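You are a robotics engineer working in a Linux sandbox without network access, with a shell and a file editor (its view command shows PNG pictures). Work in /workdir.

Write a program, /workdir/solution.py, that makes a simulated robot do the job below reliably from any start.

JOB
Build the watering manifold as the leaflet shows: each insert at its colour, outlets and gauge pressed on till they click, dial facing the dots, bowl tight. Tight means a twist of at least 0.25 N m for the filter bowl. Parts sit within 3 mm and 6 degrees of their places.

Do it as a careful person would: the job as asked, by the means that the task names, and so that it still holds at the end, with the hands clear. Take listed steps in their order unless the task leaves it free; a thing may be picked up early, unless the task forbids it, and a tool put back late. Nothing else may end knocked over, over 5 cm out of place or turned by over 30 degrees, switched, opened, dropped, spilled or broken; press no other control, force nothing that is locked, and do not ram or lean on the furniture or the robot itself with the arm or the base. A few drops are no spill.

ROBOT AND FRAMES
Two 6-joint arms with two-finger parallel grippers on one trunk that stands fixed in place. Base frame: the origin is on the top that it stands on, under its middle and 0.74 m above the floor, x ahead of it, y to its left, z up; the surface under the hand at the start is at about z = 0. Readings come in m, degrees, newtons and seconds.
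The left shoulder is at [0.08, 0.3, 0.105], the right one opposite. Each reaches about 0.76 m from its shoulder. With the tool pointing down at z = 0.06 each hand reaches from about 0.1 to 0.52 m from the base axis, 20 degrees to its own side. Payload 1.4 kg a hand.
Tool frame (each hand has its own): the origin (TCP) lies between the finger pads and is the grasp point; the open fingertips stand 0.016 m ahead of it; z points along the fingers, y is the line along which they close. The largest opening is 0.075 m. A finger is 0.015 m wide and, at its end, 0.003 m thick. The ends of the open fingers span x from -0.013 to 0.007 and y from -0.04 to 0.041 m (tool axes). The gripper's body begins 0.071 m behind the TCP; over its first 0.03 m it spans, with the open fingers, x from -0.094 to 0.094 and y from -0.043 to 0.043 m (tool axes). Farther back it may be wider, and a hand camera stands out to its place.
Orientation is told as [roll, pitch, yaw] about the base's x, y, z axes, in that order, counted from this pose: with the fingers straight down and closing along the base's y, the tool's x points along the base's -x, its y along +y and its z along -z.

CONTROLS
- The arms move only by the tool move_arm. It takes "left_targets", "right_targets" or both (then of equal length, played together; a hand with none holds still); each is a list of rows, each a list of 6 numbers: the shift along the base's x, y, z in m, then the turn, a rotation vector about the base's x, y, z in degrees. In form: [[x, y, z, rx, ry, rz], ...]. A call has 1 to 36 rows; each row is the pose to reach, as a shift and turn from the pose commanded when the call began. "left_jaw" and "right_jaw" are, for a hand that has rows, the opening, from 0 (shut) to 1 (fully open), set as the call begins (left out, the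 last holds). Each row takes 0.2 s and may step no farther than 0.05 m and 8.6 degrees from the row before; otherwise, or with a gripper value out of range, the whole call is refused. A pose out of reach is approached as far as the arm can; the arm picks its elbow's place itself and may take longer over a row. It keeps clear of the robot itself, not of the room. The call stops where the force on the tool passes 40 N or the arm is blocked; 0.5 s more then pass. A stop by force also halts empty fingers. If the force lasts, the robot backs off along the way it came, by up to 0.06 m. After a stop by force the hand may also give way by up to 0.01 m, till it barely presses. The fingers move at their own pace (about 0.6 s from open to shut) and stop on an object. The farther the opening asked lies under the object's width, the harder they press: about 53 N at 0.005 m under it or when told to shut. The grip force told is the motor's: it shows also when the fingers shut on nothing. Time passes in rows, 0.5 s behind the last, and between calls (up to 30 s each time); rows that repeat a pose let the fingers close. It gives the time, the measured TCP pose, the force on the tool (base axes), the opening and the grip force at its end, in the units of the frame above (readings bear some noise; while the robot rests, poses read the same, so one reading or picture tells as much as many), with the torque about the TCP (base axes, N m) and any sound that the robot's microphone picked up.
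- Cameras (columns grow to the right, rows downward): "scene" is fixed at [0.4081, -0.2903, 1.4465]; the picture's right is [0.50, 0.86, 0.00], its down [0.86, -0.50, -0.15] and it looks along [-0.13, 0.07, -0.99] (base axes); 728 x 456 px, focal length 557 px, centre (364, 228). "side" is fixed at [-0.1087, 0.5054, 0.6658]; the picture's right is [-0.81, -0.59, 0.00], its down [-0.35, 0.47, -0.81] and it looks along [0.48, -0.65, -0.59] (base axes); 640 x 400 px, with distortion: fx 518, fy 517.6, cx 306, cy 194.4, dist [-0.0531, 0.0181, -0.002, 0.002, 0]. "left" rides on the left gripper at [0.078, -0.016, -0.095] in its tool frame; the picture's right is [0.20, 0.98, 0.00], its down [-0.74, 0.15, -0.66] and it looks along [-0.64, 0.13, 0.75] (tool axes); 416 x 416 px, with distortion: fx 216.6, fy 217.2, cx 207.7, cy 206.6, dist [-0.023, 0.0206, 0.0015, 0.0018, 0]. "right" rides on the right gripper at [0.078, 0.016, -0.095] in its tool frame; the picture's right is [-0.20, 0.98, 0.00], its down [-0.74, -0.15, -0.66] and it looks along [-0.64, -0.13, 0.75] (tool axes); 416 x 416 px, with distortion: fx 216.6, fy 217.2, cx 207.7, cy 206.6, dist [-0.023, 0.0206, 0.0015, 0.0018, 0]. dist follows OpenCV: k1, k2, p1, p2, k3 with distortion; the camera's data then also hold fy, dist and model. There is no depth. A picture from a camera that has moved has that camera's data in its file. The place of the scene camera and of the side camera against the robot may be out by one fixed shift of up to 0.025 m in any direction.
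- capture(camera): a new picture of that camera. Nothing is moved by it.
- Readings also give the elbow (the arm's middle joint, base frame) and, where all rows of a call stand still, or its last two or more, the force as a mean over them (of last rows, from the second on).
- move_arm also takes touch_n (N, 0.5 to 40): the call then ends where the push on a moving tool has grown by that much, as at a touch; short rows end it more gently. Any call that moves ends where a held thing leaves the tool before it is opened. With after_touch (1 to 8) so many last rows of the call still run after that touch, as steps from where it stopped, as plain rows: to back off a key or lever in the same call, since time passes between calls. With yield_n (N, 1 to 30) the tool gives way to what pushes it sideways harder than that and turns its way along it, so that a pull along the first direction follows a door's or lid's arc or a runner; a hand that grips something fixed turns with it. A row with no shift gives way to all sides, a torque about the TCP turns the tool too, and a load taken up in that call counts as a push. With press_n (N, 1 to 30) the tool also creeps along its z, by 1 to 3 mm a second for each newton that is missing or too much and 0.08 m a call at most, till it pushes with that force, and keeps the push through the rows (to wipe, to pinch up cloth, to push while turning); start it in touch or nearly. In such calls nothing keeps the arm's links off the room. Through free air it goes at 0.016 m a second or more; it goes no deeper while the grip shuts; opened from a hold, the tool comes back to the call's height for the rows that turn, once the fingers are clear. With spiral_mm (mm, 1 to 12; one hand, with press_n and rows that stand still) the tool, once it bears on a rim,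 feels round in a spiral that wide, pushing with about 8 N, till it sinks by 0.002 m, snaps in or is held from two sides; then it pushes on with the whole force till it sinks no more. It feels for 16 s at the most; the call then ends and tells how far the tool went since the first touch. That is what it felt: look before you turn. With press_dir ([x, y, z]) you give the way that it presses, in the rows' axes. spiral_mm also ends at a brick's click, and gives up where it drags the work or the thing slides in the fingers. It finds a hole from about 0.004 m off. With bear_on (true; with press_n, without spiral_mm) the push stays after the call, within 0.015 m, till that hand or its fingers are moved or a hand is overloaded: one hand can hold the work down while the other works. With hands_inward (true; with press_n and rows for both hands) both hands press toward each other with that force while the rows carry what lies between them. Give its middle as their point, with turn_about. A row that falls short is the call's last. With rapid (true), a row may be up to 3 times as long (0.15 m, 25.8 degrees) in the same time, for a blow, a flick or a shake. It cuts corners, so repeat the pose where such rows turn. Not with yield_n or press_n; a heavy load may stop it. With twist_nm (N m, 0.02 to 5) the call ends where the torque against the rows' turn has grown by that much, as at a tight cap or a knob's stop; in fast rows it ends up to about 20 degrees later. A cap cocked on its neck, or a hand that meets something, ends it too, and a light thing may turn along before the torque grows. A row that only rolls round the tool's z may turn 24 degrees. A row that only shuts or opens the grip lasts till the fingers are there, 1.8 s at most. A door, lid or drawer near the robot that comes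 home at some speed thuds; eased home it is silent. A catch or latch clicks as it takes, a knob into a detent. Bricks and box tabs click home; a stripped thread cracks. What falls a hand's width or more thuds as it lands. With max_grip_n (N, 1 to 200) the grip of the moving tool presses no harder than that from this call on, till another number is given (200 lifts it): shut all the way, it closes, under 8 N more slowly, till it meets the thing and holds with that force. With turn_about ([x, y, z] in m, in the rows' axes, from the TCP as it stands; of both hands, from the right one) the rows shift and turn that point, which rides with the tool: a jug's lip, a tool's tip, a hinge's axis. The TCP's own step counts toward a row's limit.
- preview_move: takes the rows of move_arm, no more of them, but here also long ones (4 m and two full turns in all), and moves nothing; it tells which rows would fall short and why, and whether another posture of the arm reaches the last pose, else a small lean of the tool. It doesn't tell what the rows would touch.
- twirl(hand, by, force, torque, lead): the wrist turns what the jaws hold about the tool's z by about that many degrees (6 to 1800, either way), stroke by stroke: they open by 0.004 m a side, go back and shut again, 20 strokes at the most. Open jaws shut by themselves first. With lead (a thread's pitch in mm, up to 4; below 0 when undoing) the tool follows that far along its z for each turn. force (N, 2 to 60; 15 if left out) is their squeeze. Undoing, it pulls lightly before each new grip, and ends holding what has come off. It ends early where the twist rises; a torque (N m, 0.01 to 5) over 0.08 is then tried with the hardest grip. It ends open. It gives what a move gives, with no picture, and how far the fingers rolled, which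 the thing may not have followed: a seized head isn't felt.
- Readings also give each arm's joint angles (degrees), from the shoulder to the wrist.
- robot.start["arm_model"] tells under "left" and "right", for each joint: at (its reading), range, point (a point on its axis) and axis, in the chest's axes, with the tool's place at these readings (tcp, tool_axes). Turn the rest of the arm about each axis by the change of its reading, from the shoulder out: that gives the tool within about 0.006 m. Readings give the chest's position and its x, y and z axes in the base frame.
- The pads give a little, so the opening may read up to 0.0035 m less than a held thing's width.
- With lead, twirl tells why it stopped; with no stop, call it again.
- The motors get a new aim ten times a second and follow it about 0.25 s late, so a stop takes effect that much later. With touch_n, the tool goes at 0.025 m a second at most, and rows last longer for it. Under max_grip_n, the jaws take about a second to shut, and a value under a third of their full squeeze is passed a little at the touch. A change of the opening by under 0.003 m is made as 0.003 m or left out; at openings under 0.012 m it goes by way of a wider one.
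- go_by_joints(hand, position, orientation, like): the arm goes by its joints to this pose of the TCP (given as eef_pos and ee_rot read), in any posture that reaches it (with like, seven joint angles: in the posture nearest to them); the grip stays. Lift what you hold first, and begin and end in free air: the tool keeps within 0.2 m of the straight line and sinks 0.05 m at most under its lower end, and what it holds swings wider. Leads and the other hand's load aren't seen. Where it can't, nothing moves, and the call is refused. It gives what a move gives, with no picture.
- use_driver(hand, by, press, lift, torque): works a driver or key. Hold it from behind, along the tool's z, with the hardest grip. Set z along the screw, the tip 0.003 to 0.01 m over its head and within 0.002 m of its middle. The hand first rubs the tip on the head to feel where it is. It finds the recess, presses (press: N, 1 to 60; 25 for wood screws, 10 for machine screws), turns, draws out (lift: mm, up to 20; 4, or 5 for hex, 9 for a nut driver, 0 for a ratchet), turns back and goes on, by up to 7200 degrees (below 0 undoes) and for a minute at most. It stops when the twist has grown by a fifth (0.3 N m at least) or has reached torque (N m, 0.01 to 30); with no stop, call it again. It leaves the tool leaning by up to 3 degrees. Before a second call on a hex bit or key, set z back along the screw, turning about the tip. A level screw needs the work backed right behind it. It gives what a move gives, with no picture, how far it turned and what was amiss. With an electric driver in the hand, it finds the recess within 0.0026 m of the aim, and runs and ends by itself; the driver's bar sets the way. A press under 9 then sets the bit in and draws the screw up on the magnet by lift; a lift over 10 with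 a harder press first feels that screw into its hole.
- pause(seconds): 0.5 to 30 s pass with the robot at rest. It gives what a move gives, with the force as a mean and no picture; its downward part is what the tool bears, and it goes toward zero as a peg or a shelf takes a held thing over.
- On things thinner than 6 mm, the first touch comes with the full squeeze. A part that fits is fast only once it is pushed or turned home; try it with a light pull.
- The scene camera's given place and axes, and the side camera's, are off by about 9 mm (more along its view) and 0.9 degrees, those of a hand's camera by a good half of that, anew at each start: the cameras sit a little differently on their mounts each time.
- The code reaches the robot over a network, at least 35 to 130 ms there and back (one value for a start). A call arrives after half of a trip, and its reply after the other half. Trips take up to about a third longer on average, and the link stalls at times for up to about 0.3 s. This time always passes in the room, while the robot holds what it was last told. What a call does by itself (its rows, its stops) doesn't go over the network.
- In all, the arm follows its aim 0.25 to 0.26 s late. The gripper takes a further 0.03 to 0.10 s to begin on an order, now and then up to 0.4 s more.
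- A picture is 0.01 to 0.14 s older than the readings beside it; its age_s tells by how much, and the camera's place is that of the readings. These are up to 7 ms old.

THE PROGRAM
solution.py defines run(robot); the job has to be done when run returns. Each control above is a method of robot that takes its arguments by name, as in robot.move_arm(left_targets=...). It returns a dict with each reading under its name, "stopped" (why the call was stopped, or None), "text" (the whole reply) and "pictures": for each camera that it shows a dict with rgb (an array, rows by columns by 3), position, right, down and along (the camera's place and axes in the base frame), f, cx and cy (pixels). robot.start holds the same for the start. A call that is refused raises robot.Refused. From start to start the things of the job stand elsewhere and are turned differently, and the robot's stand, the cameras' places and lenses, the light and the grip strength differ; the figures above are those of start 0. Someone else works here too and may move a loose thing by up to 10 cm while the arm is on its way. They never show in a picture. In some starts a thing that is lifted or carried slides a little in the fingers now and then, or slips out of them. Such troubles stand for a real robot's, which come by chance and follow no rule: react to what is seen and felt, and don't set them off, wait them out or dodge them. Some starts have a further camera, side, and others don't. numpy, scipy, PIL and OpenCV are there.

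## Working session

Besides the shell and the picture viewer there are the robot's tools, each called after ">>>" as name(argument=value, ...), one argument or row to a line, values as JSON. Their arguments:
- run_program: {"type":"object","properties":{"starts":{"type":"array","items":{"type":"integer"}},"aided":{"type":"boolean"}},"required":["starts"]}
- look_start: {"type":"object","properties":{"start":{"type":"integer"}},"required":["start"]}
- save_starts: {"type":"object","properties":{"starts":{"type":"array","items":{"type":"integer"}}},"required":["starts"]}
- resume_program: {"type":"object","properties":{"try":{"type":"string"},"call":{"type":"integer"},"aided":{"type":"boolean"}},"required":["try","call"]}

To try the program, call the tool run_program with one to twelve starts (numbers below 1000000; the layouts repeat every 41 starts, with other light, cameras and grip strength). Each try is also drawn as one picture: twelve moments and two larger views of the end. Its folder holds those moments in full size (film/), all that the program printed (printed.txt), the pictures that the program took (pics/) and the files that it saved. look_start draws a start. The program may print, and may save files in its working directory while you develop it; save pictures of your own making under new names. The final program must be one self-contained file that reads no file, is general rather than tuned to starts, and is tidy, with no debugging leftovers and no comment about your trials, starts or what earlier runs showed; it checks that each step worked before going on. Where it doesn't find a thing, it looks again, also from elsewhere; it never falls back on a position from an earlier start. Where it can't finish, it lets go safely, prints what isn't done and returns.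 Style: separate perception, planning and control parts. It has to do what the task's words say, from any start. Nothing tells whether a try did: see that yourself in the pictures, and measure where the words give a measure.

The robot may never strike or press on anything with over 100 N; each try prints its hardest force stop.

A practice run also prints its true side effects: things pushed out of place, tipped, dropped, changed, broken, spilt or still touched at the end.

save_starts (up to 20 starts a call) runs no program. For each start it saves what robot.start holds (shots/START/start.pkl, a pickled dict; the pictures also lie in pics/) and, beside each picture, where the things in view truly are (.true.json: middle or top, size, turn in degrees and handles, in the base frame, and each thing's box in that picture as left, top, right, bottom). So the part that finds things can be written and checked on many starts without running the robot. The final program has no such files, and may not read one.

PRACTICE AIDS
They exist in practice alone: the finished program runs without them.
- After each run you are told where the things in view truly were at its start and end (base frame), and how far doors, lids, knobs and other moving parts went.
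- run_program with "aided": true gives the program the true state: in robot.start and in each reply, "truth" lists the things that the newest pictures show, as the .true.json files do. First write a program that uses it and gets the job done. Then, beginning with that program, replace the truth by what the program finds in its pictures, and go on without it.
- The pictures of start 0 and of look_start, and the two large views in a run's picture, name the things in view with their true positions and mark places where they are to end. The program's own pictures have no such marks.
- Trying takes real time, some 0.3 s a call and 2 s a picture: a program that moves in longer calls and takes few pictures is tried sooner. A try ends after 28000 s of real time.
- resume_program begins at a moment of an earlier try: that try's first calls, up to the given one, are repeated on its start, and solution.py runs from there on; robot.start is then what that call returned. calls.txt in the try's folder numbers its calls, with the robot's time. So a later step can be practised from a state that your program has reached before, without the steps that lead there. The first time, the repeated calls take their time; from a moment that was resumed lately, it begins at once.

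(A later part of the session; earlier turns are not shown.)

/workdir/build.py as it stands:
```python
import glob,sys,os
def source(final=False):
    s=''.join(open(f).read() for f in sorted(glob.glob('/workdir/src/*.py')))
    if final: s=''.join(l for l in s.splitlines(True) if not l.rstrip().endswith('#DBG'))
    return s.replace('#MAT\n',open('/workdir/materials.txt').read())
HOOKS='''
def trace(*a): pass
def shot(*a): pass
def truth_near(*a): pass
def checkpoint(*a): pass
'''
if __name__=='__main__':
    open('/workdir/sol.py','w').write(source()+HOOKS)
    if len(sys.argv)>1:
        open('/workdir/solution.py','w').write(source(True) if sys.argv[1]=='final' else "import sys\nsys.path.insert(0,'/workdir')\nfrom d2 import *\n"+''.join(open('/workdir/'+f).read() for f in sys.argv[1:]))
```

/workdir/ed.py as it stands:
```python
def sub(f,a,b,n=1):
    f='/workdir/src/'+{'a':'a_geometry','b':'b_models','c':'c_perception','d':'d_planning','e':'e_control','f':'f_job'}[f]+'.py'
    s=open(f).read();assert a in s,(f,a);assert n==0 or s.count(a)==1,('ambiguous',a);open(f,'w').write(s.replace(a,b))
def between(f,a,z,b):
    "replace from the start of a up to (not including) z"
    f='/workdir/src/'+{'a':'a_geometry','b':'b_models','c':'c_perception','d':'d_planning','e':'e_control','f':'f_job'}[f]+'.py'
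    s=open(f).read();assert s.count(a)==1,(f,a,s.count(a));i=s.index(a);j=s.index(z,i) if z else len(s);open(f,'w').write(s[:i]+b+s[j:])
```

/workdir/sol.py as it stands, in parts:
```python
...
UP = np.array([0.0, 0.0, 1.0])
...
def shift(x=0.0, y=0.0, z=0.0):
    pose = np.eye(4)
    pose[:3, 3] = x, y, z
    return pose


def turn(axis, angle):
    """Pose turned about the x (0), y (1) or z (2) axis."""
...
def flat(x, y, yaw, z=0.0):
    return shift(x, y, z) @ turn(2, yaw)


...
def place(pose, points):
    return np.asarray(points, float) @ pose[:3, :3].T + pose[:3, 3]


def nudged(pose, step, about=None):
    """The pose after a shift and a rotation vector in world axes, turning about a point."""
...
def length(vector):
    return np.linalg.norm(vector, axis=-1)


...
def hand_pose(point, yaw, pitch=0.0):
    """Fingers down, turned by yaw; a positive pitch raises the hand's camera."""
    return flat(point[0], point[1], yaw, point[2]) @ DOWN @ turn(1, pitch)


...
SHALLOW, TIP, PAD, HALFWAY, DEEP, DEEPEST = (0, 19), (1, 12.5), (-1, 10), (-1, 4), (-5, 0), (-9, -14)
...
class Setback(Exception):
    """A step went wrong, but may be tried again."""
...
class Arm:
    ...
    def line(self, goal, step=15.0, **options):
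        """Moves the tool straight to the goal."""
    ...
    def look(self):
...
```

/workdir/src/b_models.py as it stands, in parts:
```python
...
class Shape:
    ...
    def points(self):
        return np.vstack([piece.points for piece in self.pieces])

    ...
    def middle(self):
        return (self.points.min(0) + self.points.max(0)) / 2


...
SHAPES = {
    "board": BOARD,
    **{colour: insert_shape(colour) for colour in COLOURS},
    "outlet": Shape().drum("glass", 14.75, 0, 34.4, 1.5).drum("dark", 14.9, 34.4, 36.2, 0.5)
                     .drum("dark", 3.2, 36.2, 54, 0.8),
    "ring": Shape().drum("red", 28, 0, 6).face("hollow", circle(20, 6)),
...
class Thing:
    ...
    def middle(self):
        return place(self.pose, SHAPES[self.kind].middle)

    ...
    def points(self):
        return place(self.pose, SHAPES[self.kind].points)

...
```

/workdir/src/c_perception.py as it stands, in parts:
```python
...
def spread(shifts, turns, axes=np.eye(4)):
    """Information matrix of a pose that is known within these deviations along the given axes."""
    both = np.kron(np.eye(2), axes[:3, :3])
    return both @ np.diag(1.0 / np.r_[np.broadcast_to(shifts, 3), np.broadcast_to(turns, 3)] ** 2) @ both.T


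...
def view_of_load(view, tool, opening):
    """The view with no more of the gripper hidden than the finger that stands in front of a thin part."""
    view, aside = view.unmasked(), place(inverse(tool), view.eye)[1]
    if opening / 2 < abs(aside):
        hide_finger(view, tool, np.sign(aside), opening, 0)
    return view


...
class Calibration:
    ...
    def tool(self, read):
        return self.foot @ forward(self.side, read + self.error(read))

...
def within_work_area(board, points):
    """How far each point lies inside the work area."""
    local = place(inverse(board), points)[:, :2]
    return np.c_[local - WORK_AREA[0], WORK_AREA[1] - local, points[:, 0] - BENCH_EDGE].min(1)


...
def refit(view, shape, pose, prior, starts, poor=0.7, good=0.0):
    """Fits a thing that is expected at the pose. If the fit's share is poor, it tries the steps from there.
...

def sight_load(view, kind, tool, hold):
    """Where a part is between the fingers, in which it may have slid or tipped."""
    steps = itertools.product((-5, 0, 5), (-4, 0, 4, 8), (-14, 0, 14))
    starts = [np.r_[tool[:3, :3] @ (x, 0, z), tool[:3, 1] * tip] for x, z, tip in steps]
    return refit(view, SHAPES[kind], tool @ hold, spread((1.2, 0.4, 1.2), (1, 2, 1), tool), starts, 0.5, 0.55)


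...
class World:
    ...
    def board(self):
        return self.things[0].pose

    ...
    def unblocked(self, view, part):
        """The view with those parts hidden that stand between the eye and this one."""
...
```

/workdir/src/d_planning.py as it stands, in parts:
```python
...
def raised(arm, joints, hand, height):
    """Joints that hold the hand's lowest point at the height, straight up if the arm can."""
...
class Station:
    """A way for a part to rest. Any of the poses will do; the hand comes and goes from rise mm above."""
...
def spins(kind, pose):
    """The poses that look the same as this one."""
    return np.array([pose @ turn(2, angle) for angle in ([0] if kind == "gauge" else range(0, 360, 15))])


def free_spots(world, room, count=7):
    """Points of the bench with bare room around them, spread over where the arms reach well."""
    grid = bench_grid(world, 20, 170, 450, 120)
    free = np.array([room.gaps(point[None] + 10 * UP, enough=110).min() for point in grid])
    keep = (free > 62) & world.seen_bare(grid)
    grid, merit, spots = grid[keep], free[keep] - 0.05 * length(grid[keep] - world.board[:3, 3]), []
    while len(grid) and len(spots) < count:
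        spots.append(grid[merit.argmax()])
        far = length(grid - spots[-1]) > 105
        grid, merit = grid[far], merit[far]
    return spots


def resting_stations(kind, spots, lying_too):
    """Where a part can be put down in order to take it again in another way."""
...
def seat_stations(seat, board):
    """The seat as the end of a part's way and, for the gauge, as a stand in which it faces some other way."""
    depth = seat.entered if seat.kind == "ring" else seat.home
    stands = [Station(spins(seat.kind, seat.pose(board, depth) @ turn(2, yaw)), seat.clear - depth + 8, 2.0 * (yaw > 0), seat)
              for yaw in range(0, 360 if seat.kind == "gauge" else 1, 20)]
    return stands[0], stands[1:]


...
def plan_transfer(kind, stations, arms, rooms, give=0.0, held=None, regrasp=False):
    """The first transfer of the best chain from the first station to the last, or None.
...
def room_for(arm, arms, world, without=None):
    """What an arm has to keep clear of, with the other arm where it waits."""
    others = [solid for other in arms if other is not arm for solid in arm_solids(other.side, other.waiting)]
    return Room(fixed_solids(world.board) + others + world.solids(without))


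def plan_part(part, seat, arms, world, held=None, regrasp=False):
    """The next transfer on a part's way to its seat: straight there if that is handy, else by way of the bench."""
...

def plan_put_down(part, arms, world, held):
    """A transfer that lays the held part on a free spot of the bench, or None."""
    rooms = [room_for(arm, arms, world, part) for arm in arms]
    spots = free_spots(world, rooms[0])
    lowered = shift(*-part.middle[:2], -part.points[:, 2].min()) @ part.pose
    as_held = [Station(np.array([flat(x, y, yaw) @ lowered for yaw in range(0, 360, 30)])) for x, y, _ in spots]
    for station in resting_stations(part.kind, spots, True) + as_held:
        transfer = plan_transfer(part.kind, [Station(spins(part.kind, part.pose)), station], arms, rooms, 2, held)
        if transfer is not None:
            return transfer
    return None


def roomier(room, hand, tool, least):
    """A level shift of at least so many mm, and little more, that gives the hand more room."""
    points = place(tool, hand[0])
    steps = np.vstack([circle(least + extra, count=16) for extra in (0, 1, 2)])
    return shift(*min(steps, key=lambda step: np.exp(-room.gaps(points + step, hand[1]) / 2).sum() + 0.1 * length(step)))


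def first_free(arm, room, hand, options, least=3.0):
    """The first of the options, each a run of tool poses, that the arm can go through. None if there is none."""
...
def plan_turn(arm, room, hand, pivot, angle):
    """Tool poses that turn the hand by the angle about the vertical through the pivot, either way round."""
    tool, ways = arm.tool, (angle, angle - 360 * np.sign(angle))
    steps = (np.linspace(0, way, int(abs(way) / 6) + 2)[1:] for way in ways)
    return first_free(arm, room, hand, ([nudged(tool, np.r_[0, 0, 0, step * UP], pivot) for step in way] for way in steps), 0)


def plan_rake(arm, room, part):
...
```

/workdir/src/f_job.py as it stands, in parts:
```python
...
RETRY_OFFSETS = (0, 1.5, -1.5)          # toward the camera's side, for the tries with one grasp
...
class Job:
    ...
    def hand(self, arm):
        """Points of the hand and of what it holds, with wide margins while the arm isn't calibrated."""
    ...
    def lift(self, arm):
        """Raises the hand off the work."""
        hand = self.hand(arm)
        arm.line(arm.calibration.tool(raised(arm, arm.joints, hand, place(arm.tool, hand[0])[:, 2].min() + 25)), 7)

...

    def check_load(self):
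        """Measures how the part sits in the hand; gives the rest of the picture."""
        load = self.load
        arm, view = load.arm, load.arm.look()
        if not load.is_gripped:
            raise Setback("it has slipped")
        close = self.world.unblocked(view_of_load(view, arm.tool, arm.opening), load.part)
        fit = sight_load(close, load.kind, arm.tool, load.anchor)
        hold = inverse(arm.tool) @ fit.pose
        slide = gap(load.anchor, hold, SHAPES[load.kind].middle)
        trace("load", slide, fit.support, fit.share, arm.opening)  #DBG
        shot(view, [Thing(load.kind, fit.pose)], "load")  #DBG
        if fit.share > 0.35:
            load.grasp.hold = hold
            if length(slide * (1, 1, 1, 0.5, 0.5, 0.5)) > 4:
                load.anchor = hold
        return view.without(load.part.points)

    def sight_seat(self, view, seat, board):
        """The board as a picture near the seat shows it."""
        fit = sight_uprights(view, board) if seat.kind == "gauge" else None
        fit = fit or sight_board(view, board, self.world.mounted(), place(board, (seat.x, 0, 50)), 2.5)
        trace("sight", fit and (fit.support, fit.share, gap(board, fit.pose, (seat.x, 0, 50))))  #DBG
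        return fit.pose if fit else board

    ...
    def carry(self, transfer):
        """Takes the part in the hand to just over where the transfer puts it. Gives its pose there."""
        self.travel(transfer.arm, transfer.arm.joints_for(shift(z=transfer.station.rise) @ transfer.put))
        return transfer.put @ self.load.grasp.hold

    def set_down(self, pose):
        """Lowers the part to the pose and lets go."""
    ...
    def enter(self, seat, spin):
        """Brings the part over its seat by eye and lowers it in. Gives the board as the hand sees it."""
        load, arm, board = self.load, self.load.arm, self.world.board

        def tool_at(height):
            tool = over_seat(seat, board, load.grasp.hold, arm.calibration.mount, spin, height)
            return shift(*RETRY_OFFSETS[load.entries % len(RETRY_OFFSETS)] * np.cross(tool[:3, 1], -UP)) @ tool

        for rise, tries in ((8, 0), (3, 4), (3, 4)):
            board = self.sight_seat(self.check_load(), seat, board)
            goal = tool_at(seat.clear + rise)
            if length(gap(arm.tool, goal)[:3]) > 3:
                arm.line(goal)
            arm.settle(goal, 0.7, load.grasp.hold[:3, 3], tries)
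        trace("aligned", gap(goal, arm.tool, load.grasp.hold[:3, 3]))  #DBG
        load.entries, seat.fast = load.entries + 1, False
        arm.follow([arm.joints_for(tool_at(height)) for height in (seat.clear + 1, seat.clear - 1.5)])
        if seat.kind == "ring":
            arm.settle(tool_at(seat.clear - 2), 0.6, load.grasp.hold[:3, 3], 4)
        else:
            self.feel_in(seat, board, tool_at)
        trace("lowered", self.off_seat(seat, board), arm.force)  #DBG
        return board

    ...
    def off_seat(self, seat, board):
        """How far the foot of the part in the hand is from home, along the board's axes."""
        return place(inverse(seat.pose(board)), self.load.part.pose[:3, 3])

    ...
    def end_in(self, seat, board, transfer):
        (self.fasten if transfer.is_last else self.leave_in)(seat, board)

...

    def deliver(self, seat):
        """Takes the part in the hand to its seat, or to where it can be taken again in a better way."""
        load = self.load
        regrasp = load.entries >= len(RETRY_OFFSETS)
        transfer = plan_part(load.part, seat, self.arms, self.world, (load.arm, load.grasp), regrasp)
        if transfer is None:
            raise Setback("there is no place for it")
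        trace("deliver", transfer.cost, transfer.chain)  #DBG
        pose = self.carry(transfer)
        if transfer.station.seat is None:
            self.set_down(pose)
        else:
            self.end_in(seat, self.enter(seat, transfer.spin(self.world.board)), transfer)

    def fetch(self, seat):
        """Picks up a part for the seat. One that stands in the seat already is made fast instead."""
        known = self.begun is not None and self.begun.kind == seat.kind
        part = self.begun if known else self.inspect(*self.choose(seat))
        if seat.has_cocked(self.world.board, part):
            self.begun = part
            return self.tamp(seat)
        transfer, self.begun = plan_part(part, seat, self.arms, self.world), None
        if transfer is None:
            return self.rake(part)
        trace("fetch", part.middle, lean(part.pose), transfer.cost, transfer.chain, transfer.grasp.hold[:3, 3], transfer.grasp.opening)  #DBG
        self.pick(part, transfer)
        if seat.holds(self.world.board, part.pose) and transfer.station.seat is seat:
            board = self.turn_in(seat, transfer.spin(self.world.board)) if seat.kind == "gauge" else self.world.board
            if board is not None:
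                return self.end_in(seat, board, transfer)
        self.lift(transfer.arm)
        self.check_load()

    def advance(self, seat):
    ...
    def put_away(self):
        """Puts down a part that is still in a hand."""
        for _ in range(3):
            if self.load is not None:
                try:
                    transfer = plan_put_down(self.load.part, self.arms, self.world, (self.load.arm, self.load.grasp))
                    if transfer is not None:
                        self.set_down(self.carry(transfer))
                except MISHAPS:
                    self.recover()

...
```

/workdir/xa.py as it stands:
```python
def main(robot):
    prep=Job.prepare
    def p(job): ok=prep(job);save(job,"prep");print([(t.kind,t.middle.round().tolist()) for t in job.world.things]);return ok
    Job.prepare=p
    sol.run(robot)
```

```bash
cd /workdir; cat > /tmp/e.py <<'E'
from ed import *
sub('c','''def sight_load(view, kind, tool, hold):
    """Where a part is between the fingers, in which it may have slid or tipped."""
''','''def sight_load(view, shape, tool, hold, in_doubt):
    """Where a part is between the fingers, in which it may have slid or tipped."""
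''')
sub('c','''    return refit(view, SHAPES[kind], tool @ hold, spread((1.2, 0.4, 1.2), (1, 2, 1), tool), starts, 0.5, 0.55)''',
'''    return refit(view, shape, tool @ hold, spread((1.2, 0.4, 1.2), (1, 2, 1), tool), starts, 0.8 if in_doubt else 0.5, 0.55)''')
sub('f','''    def check_load(self):
        """Measures how the part sits in the hand; gives the rest of the picture."""
        load = self.load
        arm, view = load.arm, load.arm.look()
        if not load.is_gripped:
            raise Setback("it has slipped")
        close = self.world.unblocked(view_of_load(view, arm.tool, arm.opening), load.part)
        fit = sight_load(close, load.kind, arm.tool, load.anchor)
''','''    def check_load(self, seated=False):
        """Measures how the part sits in the hand; gives the rest of the picture.

        In its seat a part is half hidden, so what is measured there isn't built on later.
        """
        load = self.load
        arm, view, part = load.arm, load.arm.look(), load.part
        if not load.is_gripped:
            raise Setback("it has slipped")
        part.sunk = seated and load.kind == "gauge"
        close = self.world.unblocked(view_of_load(view, arm.tool, arm.opening), part)
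        fit = sight_load(close, part.shape, arm.tool, load.anchor, load.entries > 0 and not seated)
''')
sub('f','''            if length(slide * (1, 1, 1, 0.5, 0.5, 0.5)) > 4:
''','''            if length(slide * (1, 1, 1, 0.5, 0.5, 0.5)) > 4 and not seated:
''')
sub('f','''            board = self.sight_seat(self.check_load(), seat, board)
            angle = wrap''','''            board = self.sight_seat(self.check_load(seated=True), seat, board)
            angle = wrap''')
sub('f','''        board = self.sight_seat(self.check_load(), seat, board)
        trace("fastened", self.off_seat(seat, board))  #DBG
        miss = self.off_seat(seat, board)
        if length(miss[:2]) > 7 or seat.home + miss[2] > min(seat.caught, seat.clear - 6):''','''        board = self.sight_seat(self.check_load(seated=True), seat, board)
        trace("fastened", self.off_seat(seat, board))  #DBG
        aside = length((self.load.part.middle - seat.pose(board)[:3, 3])[:2])
        if aside > 7 or seat.home + self.off_seat(seat, board)[2] > min(seat.caught, seat.clear - 6):''')
sub('f','''        load = self.load
        regrasp = load.entries >= len(RETRY_OFFSETS)
        transfer = plan_part(load.part, seat, self.arms, self.world, (load.arm, load.grasp), regrasp)
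        if transfer is None:
            raise Setback("there is no place for it")
''','''        load = self.load
        self.lift(load.arm)
        self.check_load()
        held, regrasp = (load.arm, load.grasp), load.entries >= len(RETRY_OFFSETS)
        transfer = plan_part(load.part, seat, self.arms, self.world, held, regrasp)
        if transfer is None:
            return self.lay_aside()
''')
sub('f','''                return self.end_in(seat, board, transfer)
        self.lift(transfer.arm)
        self.check_load()
''','''                self.end_in(seat, board, transfer)
''')
sub('f','''    def deliver(self, seat):''','''    def lay_aside(self):
        """Puts the part in the hand on the bench in any way that it can. It may topple there."""
        transfer = plan_put_down(self.load.part, self.arms, self.world, (self.load.arm, self.load.grasp))
        if transfer is None:
            raise Setback("there is no place for it")
        self.set_down(self.carry(transfer))
        self.begun = None

    def deliver(self, seat):''')
sub('f','''                    transfer = plan_put_down(self.load.part, self.arms, self.world, (self.load.arm, self.load.grasp))
                    if transfer is not None:
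                        self.set_down(self.carry(transfer))
                except''','''                    self.lay_aside()
                except''')
sub('f','''        arm.line(arm.calibration.tool(raised(arm, arm.joints, hand, place(arm.tool, hand[0])[:, 2].min() + 25)), 7)''',
'''        height = min(place(arm.tool, hand[0])[:, 2].min() + 25, 150)
        arm.line(arm.calibration.tool(raised(arm, arm.joints, hand, height)), 7)''')
between('d','def plan_put_down','def roomier','''def plan_put_down(part, arms, world, held):
    """A transfer that lays the held part on a free spot of the bench: at rest, or else as low as it goes. Or None."""
    rooms = [room_for(arm, arms, world, part) for arm in arms]
    spots = free_spots(world, rooms[0])
    tipped = [Thing(part.kind, hand_pose(np.zeros(3), 0, pitch) @ held[1].hold) for pitch in range(-45, 36, 10)]
    tipped.sort(key=lambda thing: thing.middle[2] - thing.points[:, 2].min())
    lowered = [shift(*-thing.middle[:2], -thing.points[:, 2].min()) @ thing.pose for thing in tipped]
    unsteady = [Station(np.array([flat(x, y, yaw) @ pose for yaw in range(0, 360, 30)]))
                for pose in lowered for x, y, _ in spots]
    for station in resting_stations(part.kind, spots, True) + unsteady:
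        transfer = plan_transfer(part.kind, [Station(spins(part.kind, part.pose)), station], arms, rooms, 2, held)
        if transfer is not None:
            return transfer
    return None


''')
sub('d','''    grid, merit, spots = grid[keep], free[keep] - 0.05 * length(grid[keep] - world.board[:3, 3]), []
''','''    merit = free - 0.05 * length(grid - world.board[:3, 3]) + 0.3 * np.minimum(within_work_area(world.board, grid), 240)
    grid, merit, spots = grid[keep], merit[keep], []
''')
sub('d','''    stands = [Station(spins(seat.kind, seat.pose(board, depth) @ turn(2, yaw)), seat.clear - depth + 8, 2.0 * (yaw > 0), seat)
''','''    pose, rise = seat.pose(board, depth), seat.clear - depth + 8
    stands = [Station(spins(seat.kind, pose @ turn(2, yaw)), rise, 2.0 * (yaw > 0), seat)
''')
sub('d','''    steps = (np.linspace(0, way, int(abs(way) / 6) + 2)[1:] for way in ways)
    return first_free(arm, room, hand, ([nudged(tool, np.r_[0, 0, 0, step * UP], pivot) for step in way] for way in steps), 0)
''','''    steps = (np.linspace(0, way, int(abs(way) / 6) + 2)[1:] for way in ways)
    options = ([nudged(tool, np.r_[0, 0, 0, step * UP], pivot) for step in way] for way in steps)
    return first_free(arm, room, hand, options, 0)
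''')
E
./py /tmp/e.py; python3 build.py; grep -n -B2 -A16 "^def gauge_shape" src/b_models.py; grep -n -A8 "^def insert_shape\|^def screen_shape" src/b_models.py; grep -n -A12 "def plan_put_down" src/d_planning.py | head -5; sed -n '/    def fetch/,/    def advance/p' src/f_job.py
```

```text
111-
112-
113:def gauge_shape():
114-    """The dial faces -y."""
115-    shape = Shape().drum("brass", 4.8, 0, 13.3, 0.8).block("brass", (-7, -7, 13.3), (7, 7, 24))
116-    dial = shift(z=45) @ turn(0, 90)
117-    shape.pieces.append(Piece("case", place(dial, Shape().drum("case", 21.8, -10, 10, 1.2).points), 45))
118-    shape.solids.append(Solid(dial, np.array([22.0, 22, 10]), True))
119-    shape.face("white", place(dial, circle(19.8, 10.4)), (0, -1, 0))
120-    return shape.face("back", place(dial, circle(21.4, -9.5)), (0, 1, 0))
121-
122-
123-def leaflet_shape():
124-    """A sheet that leans back from its lower edge, which runs along x."""
125-    sheet = turn(0, LEAFLET_SLOPE)
126-    points = place(sheet, corners((-LEAFLET_HALF, 0, 0), (LEAFLET_HALF, LEAFLET_TALL, 0)))
127-    solid = Solid(sheet @ shift(0, LEAFLET_TALL / 2, -40), np.array([LEAFLET_HALF, LEAFLET_TALL / 2, 40]))
128-    return Shape([Piece("white", points, 0)], [solid])
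129-
109:def insert_shape(colour):
110-    return Shape().drum(colour, 5.2, 0, 12.2, 1.1).drum(colour, 8.5, 12.2, 28, 0.7)
111-
112-
113-def gauge_shape():
114-    """The dial faces -y."""
115-    shape = Shape().drum("brass", 4.8, 0, 13.3, 0.8).block("brass", (-7, -7, 13.3), (7, 7, 24))
116-    dial = shift(z=45) @ turn(0, 90)
117-    shape.pieces.append(Piece("case", place(dial, Shape().drum("case", 21.8, -10, 10, 1.2).points), 45))
536:def plan_put_down(part, arms, world, held):
537-    """A transfer that lays the held part on a free spot of the bench: at rest, or else as low as it goes. Or None."""
538-    rooms = [room_for(arm, arms, world, part) for arm in arms]
539-    spots = free_spots(world, rooms[0])
540-    tipped = [Thing(part.kind, hand_pose(np.zeros(3), 0, pitch) @ held[1].hold) for pitch in range(-45, 36, 10)]
    def fetch(self, seat):
        """Picks up a part for the seat. One that stands in the seat already is made fast instead."""
        known = self.begun is not None and self.begun.kind == seat.kind
        part = self.begun if known else self.inspect(*self.choose(seat))
        if seat.has_cocked(self.world.board, part):
            self.begun = part
            return self.tamp(seat)
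        transfer, self.begun = plan_part(part, seat, self.arms, self.world), None
        if transfer is None:
            return self.rake(part)
        trace("fetch", part.middle, lean(part.pose), transfer.cost, transfer.chain, transfer.grasp.hold[:3, 3], transfer.grasp.opening)  #DBG
        self.pick(part, transfer)
        if seat.holds(self.world.board, part.pose) and transfer.station.seat is seat:
            board = self.turn_in(seat, transfer.spin(self.world.board)) if seat.kind == "gauge" else self.world.board
            if board is not None:
                self.end_in(seat, board, transfer)

    def advance(self, seat):
```

```bash
cd /workdir
python3 build.py x0.py xa.py; python3 lint.py sol.py | head
```

```text
unused local z in finger_points
unused local thick in finger_points
unused local looks in visible_pieces
unused local pixels in match
unused local .0 in genexpr
unused local .0 in genexpr
unused local .0 in genexpr
unused local .0 in genexpr
unused local .0 in genexpr
unused local name in genexpr
```

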